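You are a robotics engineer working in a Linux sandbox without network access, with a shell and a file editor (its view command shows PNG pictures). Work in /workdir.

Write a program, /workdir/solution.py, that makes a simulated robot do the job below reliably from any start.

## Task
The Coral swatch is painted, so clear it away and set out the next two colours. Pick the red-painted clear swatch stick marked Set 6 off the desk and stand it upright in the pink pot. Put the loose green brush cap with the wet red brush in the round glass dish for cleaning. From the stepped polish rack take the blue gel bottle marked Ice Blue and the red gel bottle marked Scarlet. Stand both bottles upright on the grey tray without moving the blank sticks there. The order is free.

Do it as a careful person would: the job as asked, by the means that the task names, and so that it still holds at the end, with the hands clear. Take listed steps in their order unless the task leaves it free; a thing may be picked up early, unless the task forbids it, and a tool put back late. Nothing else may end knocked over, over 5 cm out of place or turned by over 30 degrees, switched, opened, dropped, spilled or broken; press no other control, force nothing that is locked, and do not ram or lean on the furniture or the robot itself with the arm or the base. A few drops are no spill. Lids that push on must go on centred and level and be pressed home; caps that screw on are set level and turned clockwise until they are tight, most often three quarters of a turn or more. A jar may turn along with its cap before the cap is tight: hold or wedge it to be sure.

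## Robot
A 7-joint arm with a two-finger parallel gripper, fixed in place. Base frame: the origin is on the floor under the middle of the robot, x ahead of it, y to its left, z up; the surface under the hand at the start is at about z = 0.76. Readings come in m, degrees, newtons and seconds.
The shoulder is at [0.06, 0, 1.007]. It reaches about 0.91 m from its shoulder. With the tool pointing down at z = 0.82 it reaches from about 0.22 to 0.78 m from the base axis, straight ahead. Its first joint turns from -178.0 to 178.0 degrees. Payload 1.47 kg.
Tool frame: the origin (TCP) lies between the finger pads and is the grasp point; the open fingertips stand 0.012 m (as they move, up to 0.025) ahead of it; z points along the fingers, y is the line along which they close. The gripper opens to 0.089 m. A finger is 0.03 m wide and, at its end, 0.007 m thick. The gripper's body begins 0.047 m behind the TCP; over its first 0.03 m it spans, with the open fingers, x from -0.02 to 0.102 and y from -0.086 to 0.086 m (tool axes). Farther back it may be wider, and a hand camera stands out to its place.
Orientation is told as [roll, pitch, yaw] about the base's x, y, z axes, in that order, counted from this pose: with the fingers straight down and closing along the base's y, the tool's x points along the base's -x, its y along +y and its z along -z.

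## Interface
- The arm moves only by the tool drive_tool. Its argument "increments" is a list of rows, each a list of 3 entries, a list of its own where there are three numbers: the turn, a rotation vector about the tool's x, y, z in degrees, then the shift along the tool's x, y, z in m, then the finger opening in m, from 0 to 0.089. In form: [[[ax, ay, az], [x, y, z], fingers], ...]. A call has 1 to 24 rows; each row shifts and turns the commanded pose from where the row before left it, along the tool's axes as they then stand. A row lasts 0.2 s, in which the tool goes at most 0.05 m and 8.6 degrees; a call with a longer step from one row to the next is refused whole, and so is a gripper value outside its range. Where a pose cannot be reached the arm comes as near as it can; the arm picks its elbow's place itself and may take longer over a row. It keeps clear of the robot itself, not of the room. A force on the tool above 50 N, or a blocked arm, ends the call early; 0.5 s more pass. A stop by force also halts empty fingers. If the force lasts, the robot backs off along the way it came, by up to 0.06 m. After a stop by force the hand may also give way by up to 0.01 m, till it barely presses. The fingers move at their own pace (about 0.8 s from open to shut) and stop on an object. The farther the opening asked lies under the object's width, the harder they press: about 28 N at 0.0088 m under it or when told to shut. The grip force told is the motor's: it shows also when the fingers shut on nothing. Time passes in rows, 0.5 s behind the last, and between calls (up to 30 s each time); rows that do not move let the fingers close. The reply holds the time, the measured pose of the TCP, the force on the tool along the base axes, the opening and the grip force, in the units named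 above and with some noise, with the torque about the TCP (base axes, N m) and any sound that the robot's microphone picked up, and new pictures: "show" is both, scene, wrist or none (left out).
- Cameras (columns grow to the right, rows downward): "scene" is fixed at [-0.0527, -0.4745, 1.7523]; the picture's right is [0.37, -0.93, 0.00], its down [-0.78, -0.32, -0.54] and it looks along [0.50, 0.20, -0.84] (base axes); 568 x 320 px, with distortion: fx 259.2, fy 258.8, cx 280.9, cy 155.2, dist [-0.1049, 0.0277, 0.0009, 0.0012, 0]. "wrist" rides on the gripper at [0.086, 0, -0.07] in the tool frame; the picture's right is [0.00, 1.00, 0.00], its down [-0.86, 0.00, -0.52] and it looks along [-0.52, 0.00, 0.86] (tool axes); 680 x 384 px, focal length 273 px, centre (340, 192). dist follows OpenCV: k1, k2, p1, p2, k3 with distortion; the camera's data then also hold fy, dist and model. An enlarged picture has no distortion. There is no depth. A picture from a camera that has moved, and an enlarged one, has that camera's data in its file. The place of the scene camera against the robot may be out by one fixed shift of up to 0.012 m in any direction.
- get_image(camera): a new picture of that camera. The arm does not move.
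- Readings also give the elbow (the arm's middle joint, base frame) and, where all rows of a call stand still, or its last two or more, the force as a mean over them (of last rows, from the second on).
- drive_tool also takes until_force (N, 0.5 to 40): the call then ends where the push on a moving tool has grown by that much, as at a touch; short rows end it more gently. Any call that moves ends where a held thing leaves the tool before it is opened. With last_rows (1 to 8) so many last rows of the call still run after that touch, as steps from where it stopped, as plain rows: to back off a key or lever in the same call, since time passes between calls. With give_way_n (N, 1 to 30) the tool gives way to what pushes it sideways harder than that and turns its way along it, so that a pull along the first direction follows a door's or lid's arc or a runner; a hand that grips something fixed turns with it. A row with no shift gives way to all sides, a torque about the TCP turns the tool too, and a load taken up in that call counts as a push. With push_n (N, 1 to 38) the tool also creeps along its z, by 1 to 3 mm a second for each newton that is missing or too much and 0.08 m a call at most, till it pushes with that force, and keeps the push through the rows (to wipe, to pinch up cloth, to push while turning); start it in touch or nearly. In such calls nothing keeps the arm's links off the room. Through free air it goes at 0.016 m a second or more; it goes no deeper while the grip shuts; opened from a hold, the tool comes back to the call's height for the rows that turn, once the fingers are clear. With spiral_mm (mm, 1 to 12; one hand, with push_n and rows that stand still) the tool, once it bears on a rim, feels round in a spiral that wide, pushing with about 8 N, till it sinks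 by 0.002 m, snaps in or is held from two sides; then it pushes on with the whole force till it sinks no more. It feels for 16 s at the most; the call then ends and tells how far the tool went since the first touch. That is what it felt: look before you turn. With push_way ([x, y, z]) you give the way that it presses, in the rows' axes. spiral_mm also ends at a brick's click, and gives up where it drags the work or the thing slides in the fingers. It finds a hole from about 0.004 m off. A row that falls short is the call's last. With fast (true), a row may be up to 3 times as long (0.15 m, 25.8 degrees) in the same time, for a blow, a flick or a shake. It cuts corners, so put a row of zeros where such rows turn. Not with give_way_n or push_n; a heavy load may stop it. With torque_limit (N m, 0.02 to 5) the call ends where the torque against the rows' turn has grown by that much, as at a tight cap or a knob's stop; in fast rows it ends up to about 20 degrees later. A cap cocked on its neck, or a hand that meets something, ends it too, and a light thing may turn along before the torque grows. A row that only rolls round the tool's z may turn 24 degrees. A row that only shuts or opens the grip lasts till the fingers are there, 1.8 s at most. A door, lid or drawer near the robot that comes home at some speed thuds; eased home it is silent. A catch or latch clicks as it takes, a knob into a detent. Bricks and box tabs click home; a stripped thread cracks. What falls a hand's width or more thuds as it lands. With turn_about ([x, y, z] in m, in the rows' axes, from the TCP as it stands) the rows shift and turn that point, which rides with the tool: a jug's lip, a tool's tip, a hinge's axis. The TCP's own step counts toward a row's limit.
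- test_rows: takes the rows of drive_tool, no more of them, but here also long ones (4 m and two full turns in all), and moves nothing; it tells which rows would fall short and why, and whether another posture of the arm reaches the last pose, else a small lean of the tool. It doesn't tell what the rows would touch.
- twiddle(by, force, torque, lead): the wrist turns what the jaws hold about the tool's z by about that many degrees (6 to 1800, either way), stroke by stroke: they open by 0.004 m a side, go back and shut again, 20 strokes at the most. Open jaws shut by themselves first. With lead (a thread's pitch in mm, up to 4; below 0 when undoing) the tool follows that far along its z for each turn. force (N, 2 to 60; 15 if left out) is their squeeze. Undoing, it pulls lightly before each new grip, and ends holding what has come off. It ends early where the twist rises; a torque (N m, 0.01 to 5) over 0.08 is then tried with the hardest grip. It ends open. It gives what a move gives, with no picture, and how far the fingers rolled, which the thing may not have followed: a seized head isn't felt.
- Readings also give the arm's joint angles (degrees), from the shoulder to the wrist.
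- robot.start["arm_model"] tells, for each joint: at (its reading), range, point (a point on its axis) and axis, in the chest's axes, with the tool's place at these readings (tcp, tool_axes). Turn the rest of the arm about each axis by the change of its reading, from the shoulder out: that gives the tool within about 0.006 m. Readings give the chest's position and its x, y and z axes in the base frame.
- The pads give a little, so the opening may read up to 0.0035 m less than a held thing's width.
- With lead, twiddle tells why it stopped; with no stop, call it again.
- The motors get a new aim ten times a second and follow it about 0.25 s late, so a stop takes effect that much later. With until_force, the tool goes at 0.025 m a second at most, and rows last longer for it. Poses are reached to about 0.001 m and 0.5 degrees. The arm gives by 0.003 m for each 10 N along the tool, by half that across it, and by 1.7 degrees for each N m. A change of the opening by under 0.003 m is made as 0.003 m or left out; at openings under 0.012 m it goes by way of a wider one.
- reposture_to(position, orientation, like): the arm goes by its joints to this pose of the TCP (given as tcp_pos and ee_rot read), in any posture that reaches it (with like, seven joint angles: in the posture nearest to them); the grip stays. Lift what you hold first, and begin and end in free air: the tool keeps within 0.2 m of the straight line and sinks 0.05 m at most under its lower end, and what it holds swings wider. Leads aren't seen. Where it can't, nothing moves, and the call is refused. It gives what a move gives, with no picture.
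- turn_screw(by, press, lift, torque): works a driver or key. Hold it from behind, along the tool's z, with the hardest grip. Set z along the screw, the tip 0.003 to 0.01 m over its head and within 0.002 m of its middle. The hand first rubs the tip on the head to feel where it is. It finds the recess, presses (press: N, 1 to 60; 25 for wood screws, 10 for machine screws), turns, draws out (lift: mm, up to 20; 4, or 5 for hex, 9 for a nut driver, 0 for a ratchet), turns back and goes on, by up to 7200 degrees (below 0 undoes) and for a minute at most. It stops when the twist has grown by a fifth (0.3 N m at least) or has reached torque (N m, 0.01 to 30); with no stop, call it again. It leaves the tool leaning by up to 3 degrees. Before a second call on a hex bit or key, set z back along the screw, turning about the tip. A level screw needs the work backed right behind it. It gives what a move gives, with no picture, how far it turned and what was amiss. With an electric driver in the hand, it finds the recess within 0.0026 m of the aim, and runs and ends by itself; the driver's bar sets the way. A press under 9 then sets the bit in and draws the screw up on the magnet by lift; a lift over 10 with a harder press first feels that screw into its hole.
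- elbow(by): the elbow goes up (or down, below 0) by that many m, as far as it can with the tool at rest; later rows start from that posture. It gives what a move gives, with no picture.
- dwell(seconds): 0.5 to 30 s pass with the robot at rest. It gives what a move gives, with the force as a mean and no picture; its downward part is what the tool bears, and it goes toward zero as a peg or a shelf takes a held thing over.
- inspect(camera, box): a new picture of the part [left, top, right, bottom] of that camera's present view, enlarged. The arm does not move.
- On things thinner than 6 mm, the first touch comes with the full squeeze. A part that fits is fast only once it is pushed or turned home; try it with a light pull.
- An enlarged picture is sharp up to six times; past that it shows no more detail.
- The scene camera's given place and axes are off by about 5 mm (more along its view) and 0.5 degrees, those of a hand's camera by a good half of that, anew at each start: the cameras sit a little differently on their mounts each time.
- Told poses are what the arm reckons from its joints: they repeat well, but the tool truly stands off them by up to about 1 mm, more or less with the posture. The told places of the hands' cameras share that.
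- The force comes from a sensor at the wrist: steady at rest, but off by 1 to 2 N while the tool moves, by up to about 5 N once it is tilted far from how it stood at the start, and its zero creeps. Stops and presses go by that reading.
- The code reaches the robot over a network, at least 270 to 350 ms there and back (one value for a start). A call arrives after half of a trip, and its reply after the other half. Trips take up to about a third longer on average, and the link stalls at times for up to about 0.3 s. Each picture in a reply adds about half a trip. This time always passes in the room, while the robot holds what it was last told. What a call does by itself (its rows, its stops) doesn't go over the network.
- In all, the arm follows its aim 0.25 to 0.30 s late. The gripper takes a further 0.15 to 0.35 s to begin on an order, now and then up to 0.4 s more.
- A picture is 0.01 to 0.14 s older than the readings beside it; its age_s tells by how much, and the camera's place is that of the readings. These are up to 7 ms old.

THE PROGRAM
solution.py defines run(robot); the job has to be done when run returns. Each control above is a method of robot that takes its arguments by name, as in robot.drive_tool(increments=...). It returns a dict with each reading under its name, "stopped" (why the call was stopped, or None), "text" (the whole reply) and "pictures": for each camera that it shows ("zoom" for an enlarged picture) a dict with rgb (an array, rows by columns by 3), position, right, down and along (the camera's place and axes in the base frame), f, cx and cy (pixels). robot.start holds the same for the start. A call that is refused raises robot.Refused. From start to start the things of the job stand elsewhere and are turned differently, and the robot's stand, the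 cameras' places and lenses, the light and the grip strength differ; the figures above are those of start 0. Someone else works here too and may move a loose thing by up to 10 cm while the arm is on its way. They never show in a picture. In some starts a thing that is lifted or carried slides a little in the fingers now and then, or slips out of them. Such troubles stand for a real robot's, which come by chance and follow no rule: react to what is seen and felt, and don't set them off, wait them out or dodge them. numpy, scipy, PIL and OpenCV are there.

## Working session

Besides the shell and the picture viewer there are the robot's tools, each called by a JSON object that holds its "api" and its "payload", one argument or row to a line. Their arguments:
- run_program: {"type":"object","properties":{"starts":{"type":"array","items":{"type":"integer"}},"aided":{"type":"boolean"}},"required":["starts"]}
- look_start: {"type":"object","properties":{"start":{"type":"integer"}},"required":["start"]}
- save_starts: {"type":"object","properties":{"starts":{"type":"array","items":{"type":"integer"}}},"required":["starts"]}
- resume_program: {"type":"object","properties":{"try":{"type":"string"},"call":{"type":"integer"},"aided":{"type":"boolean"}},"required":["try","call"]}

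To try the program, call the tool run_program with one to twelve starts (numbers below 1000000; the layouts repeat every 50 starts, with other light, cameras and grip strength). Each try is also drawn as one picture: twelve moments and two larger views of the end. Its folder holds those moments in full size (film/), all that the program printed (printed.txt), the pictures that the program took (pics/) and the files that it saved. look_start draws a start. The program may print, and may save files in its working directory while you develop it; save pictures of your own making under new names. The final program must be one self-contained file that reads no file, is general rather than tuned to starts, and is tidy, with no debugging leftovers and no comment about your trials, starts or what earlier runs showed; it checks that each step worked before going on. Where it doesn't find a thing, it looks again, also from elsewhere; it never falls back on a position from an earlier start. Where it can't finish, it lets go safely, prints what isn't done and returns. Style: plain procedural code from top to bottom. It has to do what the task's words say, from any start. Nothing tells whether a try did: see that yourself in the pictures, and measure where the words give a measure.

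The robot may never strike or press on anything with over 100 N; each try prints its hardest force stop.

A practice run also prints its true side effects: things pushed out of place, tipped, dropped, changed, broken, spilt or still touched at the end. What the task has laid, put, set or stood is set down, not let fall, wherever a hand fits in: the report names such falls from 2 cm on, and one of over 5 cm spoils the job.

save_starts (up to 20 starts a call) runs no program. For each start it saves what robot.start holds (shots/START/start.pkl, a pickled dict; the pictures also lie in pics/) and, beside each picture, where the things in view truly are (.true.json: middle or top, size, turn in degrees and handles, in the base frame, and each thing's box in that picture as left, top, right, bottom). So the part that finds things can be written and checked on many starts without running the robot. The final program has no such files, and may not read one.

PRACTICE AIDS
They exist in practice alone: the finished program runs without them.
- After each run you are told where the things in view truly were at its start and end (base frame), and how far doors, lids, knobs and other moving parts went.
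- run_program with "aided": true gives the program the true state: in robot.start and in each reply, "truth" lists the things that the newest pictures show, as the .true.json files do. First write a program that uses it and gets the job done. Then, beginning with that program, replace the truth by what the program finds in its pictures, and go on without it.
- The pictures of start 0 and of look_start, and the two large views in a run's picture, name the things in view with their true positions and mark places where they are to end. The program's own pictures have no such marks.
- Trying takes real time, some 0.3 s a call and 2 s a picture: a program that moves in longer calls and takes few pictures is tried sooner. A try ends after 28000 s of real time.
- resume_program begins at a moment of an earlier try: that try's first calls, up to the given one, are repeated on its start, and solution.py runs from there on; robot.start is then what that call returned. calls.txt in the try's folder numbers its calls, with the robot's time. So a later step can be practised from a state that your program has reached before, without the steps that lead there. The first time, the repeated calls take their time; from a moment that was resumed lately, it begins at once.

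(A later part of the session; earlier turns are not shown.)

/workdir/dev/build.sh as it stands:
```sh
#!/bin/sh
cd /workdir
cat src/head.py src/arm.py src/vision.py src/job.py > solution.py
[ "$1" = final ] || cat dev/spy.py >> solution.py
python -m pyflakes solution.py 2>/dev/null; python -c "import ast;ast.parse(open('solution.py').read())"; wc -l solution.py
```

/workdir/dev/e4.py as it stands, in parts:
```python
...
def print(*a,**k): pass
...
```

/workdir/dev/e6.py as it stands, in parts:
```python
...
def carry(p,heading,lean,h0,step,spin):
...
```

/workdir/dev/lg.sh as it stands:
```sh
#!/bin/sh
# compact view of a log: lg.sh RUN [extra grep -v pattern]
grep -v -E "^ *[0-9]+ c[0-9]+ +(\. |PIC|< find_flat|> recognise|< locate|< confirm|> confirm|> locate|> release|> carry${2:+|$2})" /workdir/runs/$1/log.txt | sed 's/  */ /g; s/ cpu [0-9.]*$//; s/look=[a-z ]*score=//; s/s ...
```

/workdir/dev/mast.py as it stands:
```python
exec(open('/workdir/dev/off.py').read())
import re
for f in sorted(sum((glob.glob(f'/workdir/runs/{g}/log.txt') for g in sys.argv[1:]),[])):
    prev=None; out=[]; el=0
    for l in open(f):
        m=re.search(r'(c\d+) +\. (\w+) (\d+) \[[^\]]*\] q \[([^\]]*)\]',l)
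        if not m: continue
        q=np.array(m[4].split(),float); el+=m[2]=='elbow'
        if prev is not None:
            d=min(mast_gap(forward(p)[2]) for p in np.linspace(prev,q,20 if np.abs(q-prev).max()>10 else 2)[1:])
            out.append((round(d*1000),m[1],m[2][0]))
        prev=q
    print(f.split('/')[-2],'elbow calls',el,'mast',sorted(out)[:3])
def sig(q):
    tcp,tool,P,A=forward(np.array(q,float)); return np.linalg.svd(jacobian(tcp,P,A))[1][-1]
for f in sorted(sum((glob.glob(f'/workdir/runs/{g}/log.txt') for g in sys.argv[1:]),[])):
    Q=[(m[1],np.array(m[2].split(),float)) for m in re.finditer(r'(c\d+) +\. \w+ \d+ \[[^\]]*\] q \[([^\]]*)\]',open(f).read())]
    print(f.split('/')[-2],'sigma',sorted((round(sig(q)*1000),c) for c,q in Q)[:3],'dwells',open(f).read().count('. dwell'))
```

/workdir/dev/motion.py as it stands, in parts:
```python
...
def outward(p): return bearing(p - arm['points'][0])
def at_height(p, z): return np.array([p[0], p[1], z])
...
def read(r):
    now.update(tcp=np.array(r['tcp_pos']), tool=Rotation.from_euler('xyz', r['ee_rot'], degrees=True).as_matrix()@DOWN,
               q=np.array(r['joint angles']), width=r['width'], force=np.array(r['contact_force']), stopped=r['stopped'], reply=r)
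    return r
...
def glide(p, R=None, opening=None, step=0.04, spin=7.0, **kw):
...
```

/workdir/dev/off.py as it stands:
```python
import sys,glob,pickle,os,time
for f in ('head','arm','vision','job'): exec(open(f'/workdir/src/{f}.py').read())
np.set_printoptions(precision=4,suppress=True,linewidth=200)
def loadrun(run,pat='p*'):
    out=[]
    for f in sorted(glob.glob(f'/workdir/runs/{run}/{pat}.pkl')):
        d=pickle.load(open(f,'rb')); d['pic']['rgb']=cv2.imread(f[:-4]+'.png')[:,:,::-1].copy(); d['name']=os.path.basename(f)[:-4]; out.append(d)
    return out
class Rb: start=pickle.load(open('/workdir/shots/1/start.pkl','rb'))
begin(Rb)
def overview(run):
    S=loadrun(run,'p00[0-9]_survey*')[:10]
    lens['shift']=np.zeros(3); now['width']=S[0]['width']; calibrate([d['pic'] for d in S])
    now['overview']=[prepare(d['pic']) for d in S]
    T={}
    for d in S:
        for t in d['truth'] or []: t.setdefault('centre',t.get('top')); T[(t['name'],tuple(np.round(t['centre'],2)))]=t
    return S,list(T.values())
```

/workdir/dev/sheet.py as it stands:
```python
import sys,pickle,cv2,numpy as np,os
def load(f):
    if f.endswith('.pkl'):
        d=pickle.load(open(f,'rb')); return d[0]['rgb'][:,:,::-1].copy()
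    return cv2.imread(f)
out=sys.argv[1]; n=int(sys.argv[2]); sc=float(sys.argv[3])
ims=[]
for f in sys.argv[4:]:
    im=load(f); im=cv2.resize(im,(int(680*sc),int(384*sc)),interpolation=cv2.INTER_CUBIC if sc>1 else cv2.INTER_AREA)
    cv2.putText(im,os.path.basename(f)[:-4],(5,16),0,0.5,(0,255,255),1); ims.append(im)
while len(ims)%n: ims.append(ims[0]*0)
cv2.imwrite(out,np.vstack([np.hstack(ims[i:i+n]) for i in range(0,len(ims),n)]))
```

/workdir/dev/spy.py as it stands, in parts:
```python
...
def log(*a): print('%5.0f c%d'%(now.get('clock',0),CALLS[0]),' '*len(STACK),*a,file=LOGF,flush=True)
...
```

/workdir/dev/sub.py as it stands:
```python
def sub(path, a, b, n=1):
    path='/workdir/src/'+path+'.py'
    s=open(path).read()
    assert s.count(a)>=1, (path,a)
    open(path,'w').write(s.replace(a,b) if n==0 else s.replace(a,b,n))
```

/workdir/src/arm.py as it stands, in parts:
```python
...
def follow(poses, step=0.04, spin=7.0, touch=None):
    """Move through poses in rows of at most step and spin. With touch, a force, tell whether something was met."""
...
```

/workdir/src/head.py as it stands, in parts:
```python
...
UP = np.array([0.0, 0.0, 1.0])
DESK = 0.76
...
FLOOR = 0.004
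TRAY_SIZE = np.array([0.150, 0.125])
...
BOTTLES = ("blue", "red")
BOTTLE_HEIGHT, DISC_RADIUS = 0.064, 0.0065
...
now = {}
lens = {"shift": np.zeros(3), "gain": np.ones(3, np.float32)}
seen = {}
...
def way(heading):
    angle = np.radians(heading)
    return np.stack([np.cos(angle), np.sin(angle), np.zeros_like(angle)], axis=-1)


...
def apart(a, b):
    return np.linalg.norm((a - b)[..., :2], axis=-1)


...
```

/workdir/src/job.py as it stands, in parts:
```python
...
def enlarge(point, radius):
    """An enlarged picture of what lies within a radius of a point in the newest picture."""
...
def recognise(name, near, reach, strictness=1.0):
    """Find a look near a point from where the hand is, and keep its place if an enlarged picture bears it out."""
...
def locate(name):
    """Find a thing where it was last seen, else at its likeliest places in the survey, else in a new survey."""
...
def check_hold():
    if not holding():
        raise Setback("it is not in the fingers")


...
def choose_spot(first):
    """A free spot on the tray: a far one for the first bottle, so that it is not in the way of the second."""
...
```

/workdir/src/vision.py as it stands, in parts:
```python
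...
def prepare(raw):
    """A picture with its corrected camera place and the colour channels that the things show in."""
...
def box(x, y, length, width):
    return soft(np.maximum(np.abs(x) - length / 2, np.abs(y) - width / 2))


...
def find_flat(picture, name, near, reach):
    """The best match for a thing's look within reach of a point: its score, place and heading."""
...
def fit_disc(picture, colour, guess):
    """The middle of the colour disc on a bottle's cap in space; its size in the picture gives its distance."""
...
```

View /tmp/s.png

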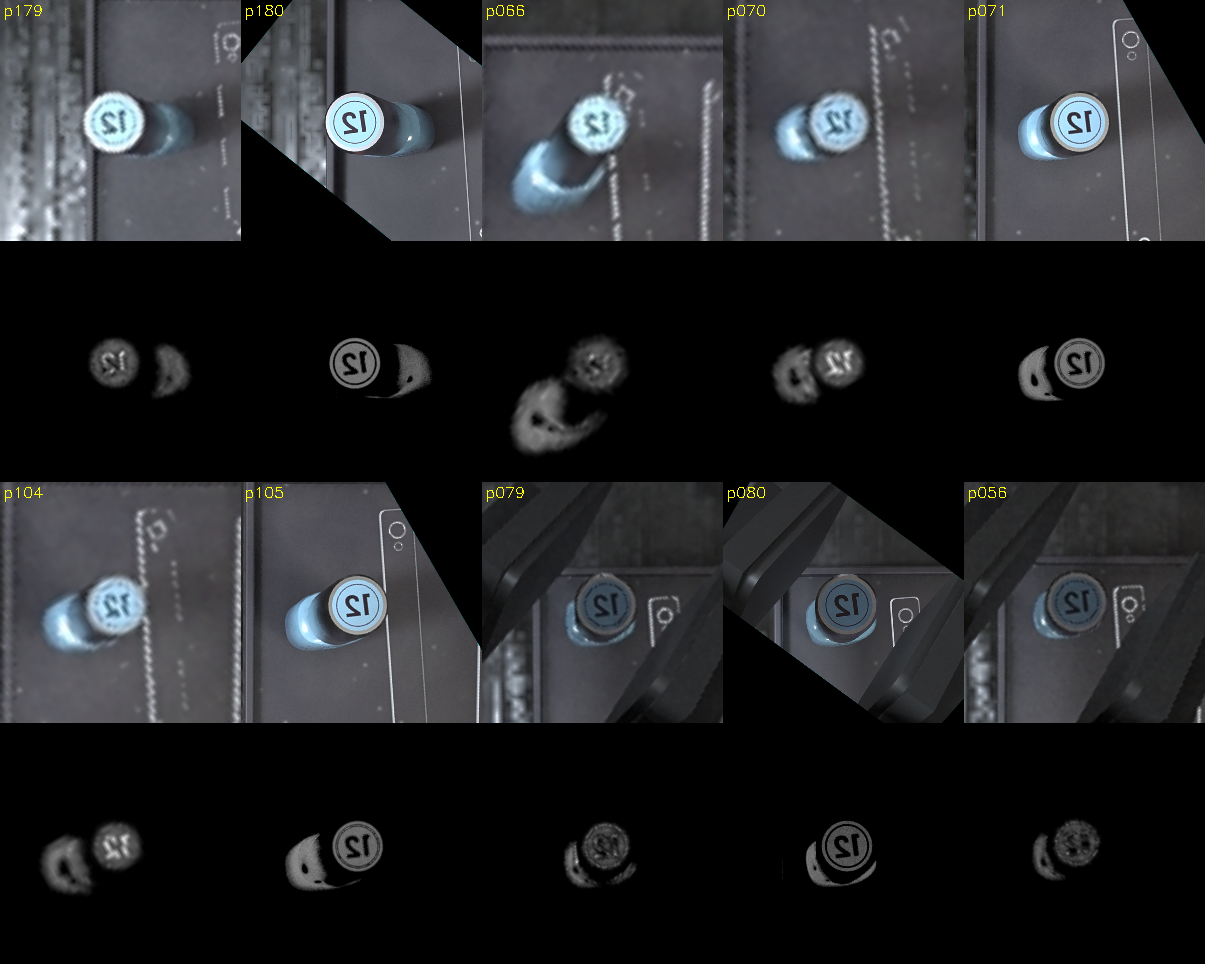

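```bash
cd /workdir; python - <<'E'
import sys; sys.path.insert(0,'dev')
from sub import sub
sub('vision','''    return dict(height=0.085, size=0.01, turns''' if False else '''window=lambda x, y: np.abs(np.hypot(x, y) - 0.0065) < 0.003,''','''window=lambda x, y: np.abs(np.hypot(x, y) - 0.006) < 0.0025,''')
sub('job','''    picture = enlarge(found["place"], 0.055 if "fallen" in name else look["size"] + 0.012)
    found = find_flat(picture, name, found["place"], 0.008)
    if found["score"] < strictness * look["proof"]:
        return None
    if name in BOTTLES:
        fit, found["place"] = fit_disc(picture, name, found["place"])
        if fit < 0.8 or not -0.015 < found["place"][2] - DESK - BOTTLE_HEIGHT < 0.08:
            return None
''','''    picture = enlarge(found["place"], 0.055 if "fallen" in name else max(look["size"] + 0.012, 0.03))
    found = find_flat(picture, name, found["place"], 0.024 if name in BOTTLES else 0.008)
    if name in BOTTLES:
        fit, top = fit_disc(picture, name, found["place"])
        if fit < 0.8 or not -0.015 < top[2] - DESK - BOTTLE_HEIGHT < 0.08:
            return None
        found = dict(find_flat(picture, name, top, 0.001), place=top)
    if found["score"] < strictness * look["proof"]:
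        return None
''')
sub('job','''    fallen = bottle["look"] != name
''','''    if stands_on_tray(name):
        return
    fallen = bottle["look"] != name
''')
sub('job','''def bottle_is_done(name):
    tray = locate("tray")
    found = recognise(name, tray["place"] + UP * BOTTLE_HEIGHT, 0.1)
    if not found:
        return False
    offset = found["place"] - tray["place"]
    return bool(abs(offset[2] - BOTTLE_HEIGHT) < 0.015
                and box(offset @ way(tray["heading"]), offset @ way(tray["heading"] + 90), *(TRAY_SIZE - 0.02)))
''','''def stands_on_tray(name):
    offset, heading = seen[name]["place"] - seen["tray"]["place"], seen["tray"]["heading"]
    return bool(seen[name]["look"] == name and abs(offset[2] - BOTTLE_HEIGHT) < 0.015
                and box(offset @ way(heading), offset @ way(heading + 90), *(TRAY_SIZE - 0.02)))


def bottle_is_done(name):
    if not recognise(name, locate("tray")["place"] + UP * BOTTLE_HEIGHT, 0.1):
        locate(name)
    return stands_on_tray(name)
''')
E
cat > dev/ev10.py <<'E'
exec(open('/workdir/dev/off.py').read())
import re
name=sys.argv[1]; Z=[]; W=[]
for f in sorted(sum((glob.glob(f'/workdir/runs/{g}/log.txt') for g in sys.argv[2:]),[])):
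    run=f.split('/')[-2]; L=open(f).read().split('\n')
    for a,b in zip(L,L[1:]):
        m=re.search(r'< find_flat pic %s \[([^\]]*)\] ([\d.]+) = \{(?:look=[\w ]+ )?score=([-\d.e]+) place=\[([^\]]*)\]'%name,b)
        if m and 'PIC' in a and 'survey' not in a:
            n=a.split()[-1]
            try: d=loadrun(run,n)[0]
            except Exception: continue
            lens.update(d['lens']); P=prepare(d['pic']); near=np.array(m[1].split(),float)
            if n.endswith('_z'):
                r=find_flat(P,name,near,0.024); fit,top=fit_disc(P,name,r['place']); s=find_flat(P,name,top,0.001)['score']
                Z.append((round(s,2),round(fit,2),run,n[:4],top.round(3).tolist()))
            else:
                r=find_flat(P,name,near,float(m[2])); W.append((round(r['score'],2),round(float(m[3]),2),round(float(apart(r['place'],np.array(m[4].split(),float)))*1000),run,n[:4]))
print(len(Z),len(W))
print('zoom low score',*sorted(Z)[:10],sep='\n'); print('zoom low fit',*sorted(Z,key=lambda z:z[1])[:6],sep='\n')
print('wide moved',*[w for w in W if w[2]>3 and w[1]>.25],sep='\n'); print('wide low',sorted(w for w in W if w[1]>.3)[:5])
E
python dev/ev10.py blue '052*' '037*' '032*' '027*' | cut -c1-250 ; python dev/ev10.py red '052*' '037*' '032*' '027*' | cut -c1-250
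```

```text
228 210
zoom low score
(0.61, 0.93, '052_start103', 'p080', [0.529, -0.638, 0.826])
(0.61, 0.93, '052_start19', 'p057', [0.527, -0.686, 0.826])
(0.61, 0.93, '052_start19', 'p119', [0.527, -0.661, 0.825])
(0.62, 0.93, '052_start19', 'p194', [0.527, -0.66, 0.825])
(0.63, 0.79, '052_start51', 'p043', [0.527, -0.638, 0.861])
(0.66, 0.9, '052_start51', 'p039', [0.84, 0.178, 0.829])
(0.67, 0.93, '052_start51', 'p041', [0.84, 0.178, 0.828])
(0.68, 0.91, '052_start103', 'p078', [0.529, -0.637, 0.828])
(0.68, 0.93, '027_start62', 'p041', [0.841, 0.129, 0.83])
(0.7, 0.8, '037_start65', 'p136', [0.529, -0.637, 0.861])
zoom low fit
(0.63, 0.79, '052_start51', 'p043', [0.527, -0.638, 0.861])
(0.7, 0.8, '037_start65', 'p136', [0.529, -0.637, 0.861])
(0.76, 0.81, '032_start61', 'p079', [0.526, -0.635, 0.862])
(0.72, 0.81, '032_start65', 'p080', [0.532, -0.638, 0.86])
(0.74, 0.83, '052_start67', 'p049', [0.527, -0.638, 0.862])
(0.73, 0.85, '032_start50', 'p047', [0.53, -0.685, 0.861])
wide moved
(0.62, 0.55, 20, '052_start103', 'p089')
(0.62, 0.57, 19, '052_start103', 'p119')
(0.61, 0.6, 20, '052_start103', 'p135')
(0.58, 0.57, 19, '052_start19', 'p066')
(0.46, 0.37, 11, '052_start19', 'p070')
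(0.64, 0.6, 22, '052_start19', 'p100')
(0.77, 0.36, 6, '052_start19', 'p116')
(0.61, 0.56, 19, '052_start19', 'p128')
(0.64, 0.39, 13, '052_start19', 'p179')
(0.64, 0.6, 19, '052_start19', 'p183')
wide low [(0.43, 0.39, 1, '052_start103', 'p093'), (0.45, 0.41, 0, '052_start19', 'p132'), (0.46, 0.37, 11, '052_start19', 'p070'), (0.47, 0.41, 1, '052_start19', 'p187'), (0.49, 0.42, 1, '052_start103', 'p123')]
151 133
zoom low score
(0.41, 0.31, '032_start65', 'p123', [0.658, -0.104, 0.823])
(0.44, 0.3, '032_start65', 'p120', [0.651, -0.111, 0.791])
(0.49, 0.41, '032_start65', 'p112', [0.911, 0.151, 0.836])
(0.5, 0.41, '032_start65', 'p150', [0.914, 0.152, 0.829])
(0.5, 0.41, '032_start65', 'p182', [0.913, 0.151, 0.831])
(0.51, 0.41, '032_start65', 'p104', [0.912, 0.151, 0.834])
(0.51, 0.43, '032_start65', 'p160', [0.913, 0.151, 0.832])
(0.52, 0.4, '032_start65', 'p136', [0.912, 0.151, 0.834])
(0.52, 0.4, '032_start65', 'p168', [0.912, 0.151, 0.833])
(0.52, 0.45, '032_start65', 'p096', [0.912, 0.152, 0.833])
zoom low fit
(0.44, 0.3, '032_start65', 'p120', [0.651, -0.111, 0.791])
(0.41, 0.31, '032_start65', 'p123', [0.658, -0.104, 0.823])
(0.52, 0.4, '032_start65', 'p136', [0.912, 0.151, 0.834])
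(0.52, 0.4, '032_start65', 'p168', [0.912, 0.151, 0.833])
(0.51, 0.41, '032_start65', 'p104', [0.912, 0.151, 0.834])
(0.49, 0.41, '032_start65', 'p112', [0.911, 0.151, 0.836])
wide moved
(0.52, 0.53, 9, '032_start65', 'p167')
wide low [(0.31, 0.35, 0, '032_start65', 'p122'), (0.33, 0.37, 0, '032_start65', 'p119'), (0.36, 0.35, 0, '032_start61', 'p096'), (0.47, 0.51, 0, '032_start65', 'p149'), (0.49, 0.49, 0, '037_start65', 'p143')]
```

```bash
cd /workdir; sed -i 's/if fit < 0.8 or not/if fit < 0.7 or not/' src/job.py; cat > dev/ev11.py <<'E'
exec(open('/workdir/dev/off.py').read())
R=[]
for f in sorted(sum((glob.glob(f'/workdir/runs/{g}/p*_rec.pkl') for g in sys.argv[1:]),[])):
    n=os.path.basename(f)[:-4]
    if n[5:] not in ('blue_rec','red_rec'): continue
    run=f.split('/')[-2]; d=loadrun(run,n)[0]; lens.update(d['lens']); P=prepare(d['pic'])
    t=[t for t in d['truth'] if t['name']=='swatch tray'][0]; c=at_height(t.get('top',t.get('centre')),FLOOR)
    r=find_flat(P,'tray',c,0.12); R.append((round(r['score'],2),((r['place']-c)[:2]*1000).round(1).tolist(),round(r['heading'],1),run,n[:9]))
print(len(R)); print(*sorted(R)[:8],sep='\n'); print(*sorted(R,key=lambda r:-np.hypot(*r[1]))[:5],sep='\n')
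E
python dev/ev11.py '052*' '037*' '032*' '027*'
```

```text
47
(0.37, [32.8, -0.4], np.float64(120.0), '052_start51', 'p042_blue')
(0.4, [37.0, 1.0], np.float64(120.6), '037_start65', 'p135_blue')
(0.41, [38.5, -0.3], np.float64(119.0), '032_start63', 'p042_blue')
(0.41, [39.3, 1.7], np.float64(121.0), '032_start50', 'p046_blue')
(0.42, [38.7, 1.2], np.float64(120.0), '032_start65', 'p079_blue')
(0.44, [33.8, 0.6], np.float64(117.5), '052_start19', 'p042_blue')
(0.45, [34.2, 0.1], np.float64(118.1), '052_start19', 'p138_blue')
(0.46, [33.8, 1.1], np.float64(120.0), '032_start61', 'p078_blue')
(0.5, [41.8, -3.1], np.float64(79.4), '037_start113', 'p046_blue')
(0.47, [39.5, -1.1], np.float64(84.5), '037_start64', 'p042_blue')
(0.41, [39.3, 1.7], np.float64(121.0), '032_start50', 'p046_blue')
(0.42, [38.7, 1.2], np.float64(120.0), '032_start65', 'p079_blue')
(0.41, [38.5, -0.3], np.float64(119.0), '032_start63', 'p042_blue')
```

```bash
cd /workdir; python - <<'E'
import sys; sys.path.insert(0,'dev')
from sub import sub
sub('job','''def choose_spot(first):
    """A free spot on the tray: a far one for the first bottle, so that it is not in the way of the second."""
    tray = locate("tray")
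''','''def choose_spot(name):
    """A free spot on the tray just seen: a far one for the first bottle, so that it is not in the way of the second."""
    tray = seen["tray"]
''')
sub('job','(0.02 if first else -0.02)','(0.02 if name == BOTTLES[0] else -0.02)')
sub('job','''    spot = choose_spot(name == BOTTLES[0])
''','''    tray = locate("tray")["place"]
    spot = choose_spot(name)
''')
sub('job','''    position = spot + UP * BOTTLE_HEIGHT - rotation @ top
    carry(position, rotation, max(0.165, now["position"][2] - DESK), (0.56, 0.56), fallen, step=0.035, spin=6)
    glide(position + UP * 0.035, step=0.02)
    check_hold()
''','''    height = max(0.165, now["position"][2] - DESK)
    carry(spot - way(outward(spot)) * 0.12, rotation, height, (0.56, 0.56), fallen, step=0.035, spin=6)
    if recognise("tray", tray, 0.12) and apart(seen["tray"]["place"], tray) > 0.008:
        spot = choose_spot(name)
    position = spot + UP * BOTTLE_HEIGHT - rotation @ top
    follow([(at_height(position, height), rotation), (position + UP * 0.035, rotation)], step=0.02)
    check_hold()
''')
E
dev/build.sh
```

```text
1358 solution.py
```

{"api": "run_program", "payload": {
  "starts": [69],
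  "aided": true
}}

```text
start 69: the program ran to its end; ended at 444 s after 257 calls; force stops 0; side effects: none; picture: runs/053_start69/film.png
truly, at the start (base frame, m): swatch stick middle [0.424, -0.343, 0.762], turned -115.0 degrees; brush pot middle [0.312, 0.174, 0.798], turned 158.0 degrees; gel polish bottle middle [0.84, 0.129, 0.785], turned -121.0 degrees; swatch tray top [0.58, -0.645, 0.763], turned -90.0 degrees; gel polish bottle middle [0.908, 0.088, 0.817], turned -106.0 degrees; brush cap middle [0.566, -0.386, 0.768], turned 16.0 degrees; glass dish middle [0.299, -0.311, 0.775], turned 171.0 degrees; emery board middle [0.5, 0.13, 0.762], turned -82.0 degrees; marker pen middle [0.5, -0.111, 0.766], turned 17.0 degrees; gel polish box lid middle [0.614, -0.108, 0.779], turned to -0.0 degrees (shut 0.0, open 150.0); marker cap middle [0.517, -0.162, 0.766], turned 17.0 degrees; gel polish box middle [0.616, -0.107, 0.769], turned -72.0 degrees; mixing cup middle [0.679, -0.089, 0.768], turned -90.0 degrees; jar lid middle [0.72, 0.1, 0.781], turned -90.0 degrees; nail buffer middle [0.708, -0.102, 0.779], turned -87.0 degrees; nail buffer middle [0.704, -0.101, 0.766], turned -86.0 degrees
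truly, at the end (base frame, m): gel polish bottle middle [0.527, -0.688, 0.783], turned 172.0 degrees; swatch tray top [0.58, -0.645, 0.763], turned -90.0 degrees; gel polish bottle middle [0.525, -0.605, 0.783], turned -164.0 degrees; brush cap middle [0.296, -0.315, 0.783], turned -22.0 degrees; glass dish middle [0.298, -0.312, 0.775], turned 171.0 degrees; brush cap middle [0.525, -0.605, 0.797], turned -164.0 degrees; brush cap middle [0.527, -0.688, 0.797], turned 172.0 degrees; swatch stick middle [0.555, -0.647, 0.765], turned 86.0 degrees; swatch stick middle [0.582, -0.645, 0.765], turned 91.0 degrees; swatch tray middle [0.58, -0.645, 0.764], turned -90.0 degrees; swatch stick middle [0.609, -0.647, 0.765], turned 88.0 degrees; swatch stick middle [0.636, -0.645, 0.765], turned 93.0 degrees; brush cap middle [0.646, -0.471, 0.794], turned -89.0 degrees; brush cap middle [0.673, -0.47, 0.794], turned 3.0 degrees; cleanser pump middle [0.799, -0.63, 0.888], slid to -0.0 (shut 0.0, open 0.012); base coat bottle middle [0.646, -0.471, 0.78], turned -89.0 degrees
truly, parts that move: gel polish box lid turns from 0 (shut) to 150 (open) degrees: -0 at the start, -0 to -0 on the way, -0 at the end; nail tip case lid turns from 0 (shut) to 115 (open) degrees: -0 at the start, -0 to -0 on the way, -0 at the end; ten second key slides from 0 (shut) to 2 (open) mm: -0 at the start, -0 to -0 on the way, -0 at the end; thirty second key slides from 0 (shut) to 2 (open) mm: -0 at the start, -0 to -0 on the way, -0 at the end; sixty second key slides from 0 (shut) to 2 (open) mm: -0 at the start, -0 to -0 on the way, -0 at the end; low heat key slides from 0 (shut) to 2 (open) mm: -0 at the start, -0 to -0 on the way, -0 at the end; cleanser pump slides from 0 (shut) to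 12 (open) mm: -0 at the start, -0 to -0 on the way, -0 at the end
Done: swatch stick upright in the pink pot.
Done: brush cap in the glass dish.
Done: Ice Blue bottle on the tray.
Done: Scarlet bottle on the tray.
t 443.4 pics 79 cpu 55
```

```bash
cd /workdir; python dev/sm.py '053*' | cut -c1-400; python dev/mast.py '05[23]*' | cut -c1-150; dev/lg.sh 053_start69 | grep -A22 "attempt blue fn fn False"; cd runs; python ../dev/sheet.py /tmp/s.png 2 0.9 $(ls 053_start69/p0*_blue_rec*.png)
```

```text
053_start69 po0.69 di0.77 st0.96 ca0.81 tr0.78 bl0.72 re0.73 | pinch_0.066_52@c46 foot26,1,77 foot26,1,76 lean9(0.91) lean9(0.90)
     inhand ['-14. 0. 20. t72', '-18. -0. 25. t0', '-19. -1. 25. t0', '-17. -1. 23. t0', '-18. -1. 24. t0'] down ['0.8268', '0.8247']
052_start103 elbow calls 0 mast [(102, 'c232', 'r'), (102, 'c86', 'r'), (106, 'c31', 'r')]
052_start19 elbow calls 0 mast [(95, 'c42', 'r'), (97, 'c504', 'd'), (97, 'c92', 'd')]
052_start51 elbow calls 0 mast [(108, 'c42', 'r'), (109, 'c4', 'r'), (112, 'c48', 'r')]
052_start66 elbow calls 0 mast [(91, 'c48', 'r'), (93, 'c42', 'r'), (93, 'c43', 'd')]
052_start67 elbow calls 2 mast [(94, 'c42', 'r'), (94, 'c43', 'd'), (94, 'c47', 'd')]
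052_start68 elbow calls 0 mast [(99, 'c42', 'r'), (106, 'c43', 'd'), (106, 'c47', 'd')]
053_start69 elbow calls 0 mast [(95, 'c42', 'r'), (97, 'c237', 'd'), (97, 'c241', 'd')]
052_start103 sigma [(35, 'c359'), (35, 'c360'), (35, 'c393')] dwells 0
052_start19 sigma [(37, 'c250'), (38, 'c249'), (38, 'c251')] dwells 0
052_start51 sigma [(15, 'c70'), (24, 'c74'), (28, 'c75')] dwells 0
052_start66 sigma [(38, 'c214'), (41, 'c135'), (41, 'c136')] dwells 0
052_start67 sigma [(38, 'c241'), (41, 'c164'), (41, 'c55')] dwells 0
052_start68 sigma [(37, 'c217'), (42, 'c137'), (42, 'c138')] dwells 0
053_start69 sigma [(38, 'c135'), (38, 'c136'), (38, 'c137')] dwells 0
 247 c127 > attempt blue fn fn False
 260 c133 < recognise = {0.868 [ 0.5785 -0.648 0.764 ] h0} TRUE [0.58, -0.645, 0.764] yaw -90.0 tilt 0
 260 c133 > choose_spot blue
 260 c133 < choose_spot = [ 0.5265 -0.688 0.764 ]
 269 c139 < fit_disc pic blue [0.833 0.1259 0.845 ] = (0.9614,[0.839 0.1269 0.8318])
 269 c139 < recognise = {0.8134 [0.839 0.1269 0.8318] h0} TRUE [0.84, 0.129, 0.785] yaw -121.0 tilt 0
 269 c139 > take_standing blue
 278 c146 < fit_disc pic blue [0.8394 0.1272 0.8318] = (0.9309,[0.8395 0.1273 0.8313])
 278 c146 < recognise = {0.7497 [0.8395 0.1273 0.8313] h0} TRUE [0.84, 0.129, 0.785] yaw -121.0 tilt 0
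 283 c150 < fit_disc pic blue [0.8393 0.1277 0.8313] = (0.9275,[0.8394 0.1277 0.8308])
 283 c150 < recognise = {0.7153 [0.8394 0.1277 0.8308] h0} TRUE [0.84, 0.129, 0.785] yaw -121.0 tilt 0
 287 c152 < take_standing = (55,[ 0.0078 -0. 0.0066])
 300 c158 INHAND brush cap [-18. -0. 25.] tilt 0 w 0.0152
 300 c159 < recognise = {0.8064 [ 0.582 -0.6498 0.764 ] h0} TRUE [0.58, -0.645, 0.764] yaw -90.0 tilt 0
 305 c161 INHAND brush cap [-19. -1. 25.] tilt 0 w 0.0152
 305 c162 < fit_disc pic blue [ 0.5263 -0.6895 0.8636] = (0.8445,[ 0.5264 -0.6897 0.8623])
 305 c162 < recognise = {0.7269 [ 0.5264 -0.6897 0.8623] h0} TRUE [0.527, -0.688, 0.817] yaw 172.0 tilt 0
 305 c162 > set_down 0.05 1.5
 312 c164 < set_down = True
 319 c168 > bottle_is_done blue
 327 c175 < recognise = {0.8451 [ 0.5782 -0.6473 0.764 ] h0} TRUE [0.58, -0.645, 0.764] yaw -90.0 tilt 0
 327 c177 < fit_disc pic blue [ 0.5256 -0.6898 0.828 ] = (0.9744,[ 0.5258 -0.6897 0.8285])
 327 c177 < recognise = {0.7951 [ 0.5258 -0.6897 0.8285] h0} TRUE [0.527, -0.688, 0.783] yaw 172.0 tilt 0
```

View /tmp/s.png

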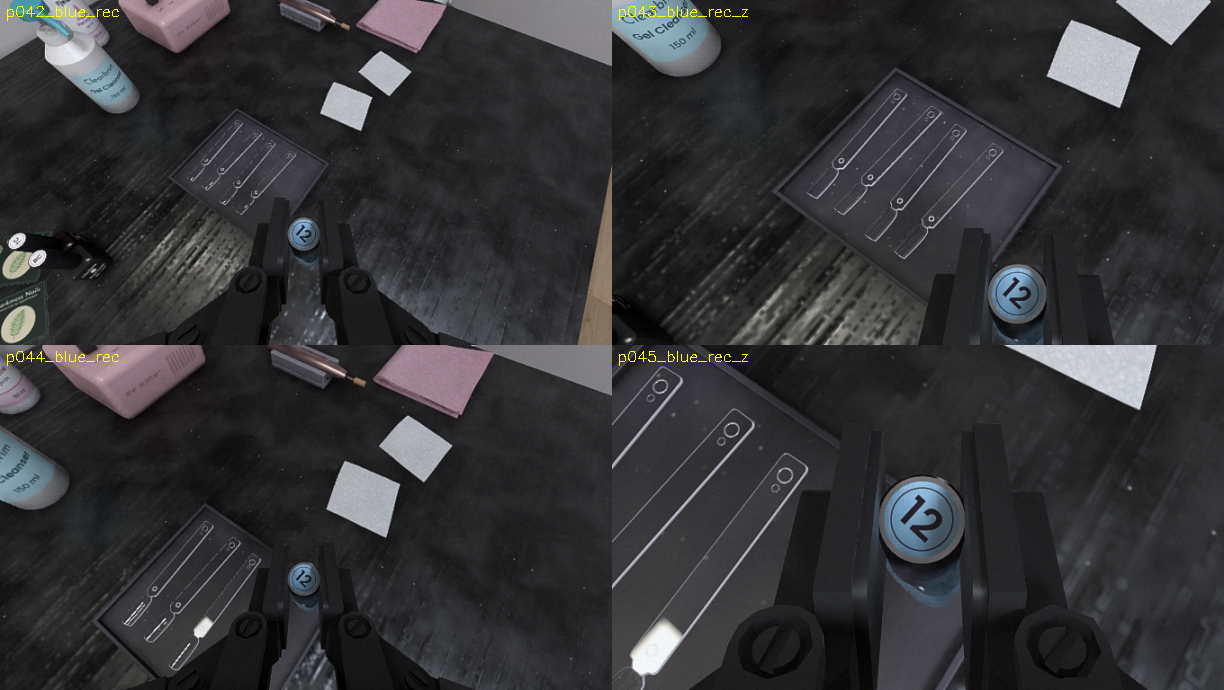

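```bash
cd /workdir; ls; wc -l src/*.py; cat dev/build.sh
```

```text
dev
pics
runs
shots
solution.py
src
start0
  257 src/arm.py
  100 src/head.py
  640 src/job.py
  292 src/vision.py
 1289 total
#!/bin/sh
cd /workdir
cat src/head.py src/arm.py src/vision.py src/job.py > solution.py
[ "$1" = final ] || cat dev/spy.py >> solution.py
python -m pyflakes solution.py 2>/dev/null; python -c "import ast;ast.parse(open('solution.py').read())"; wc -l solution.py
```

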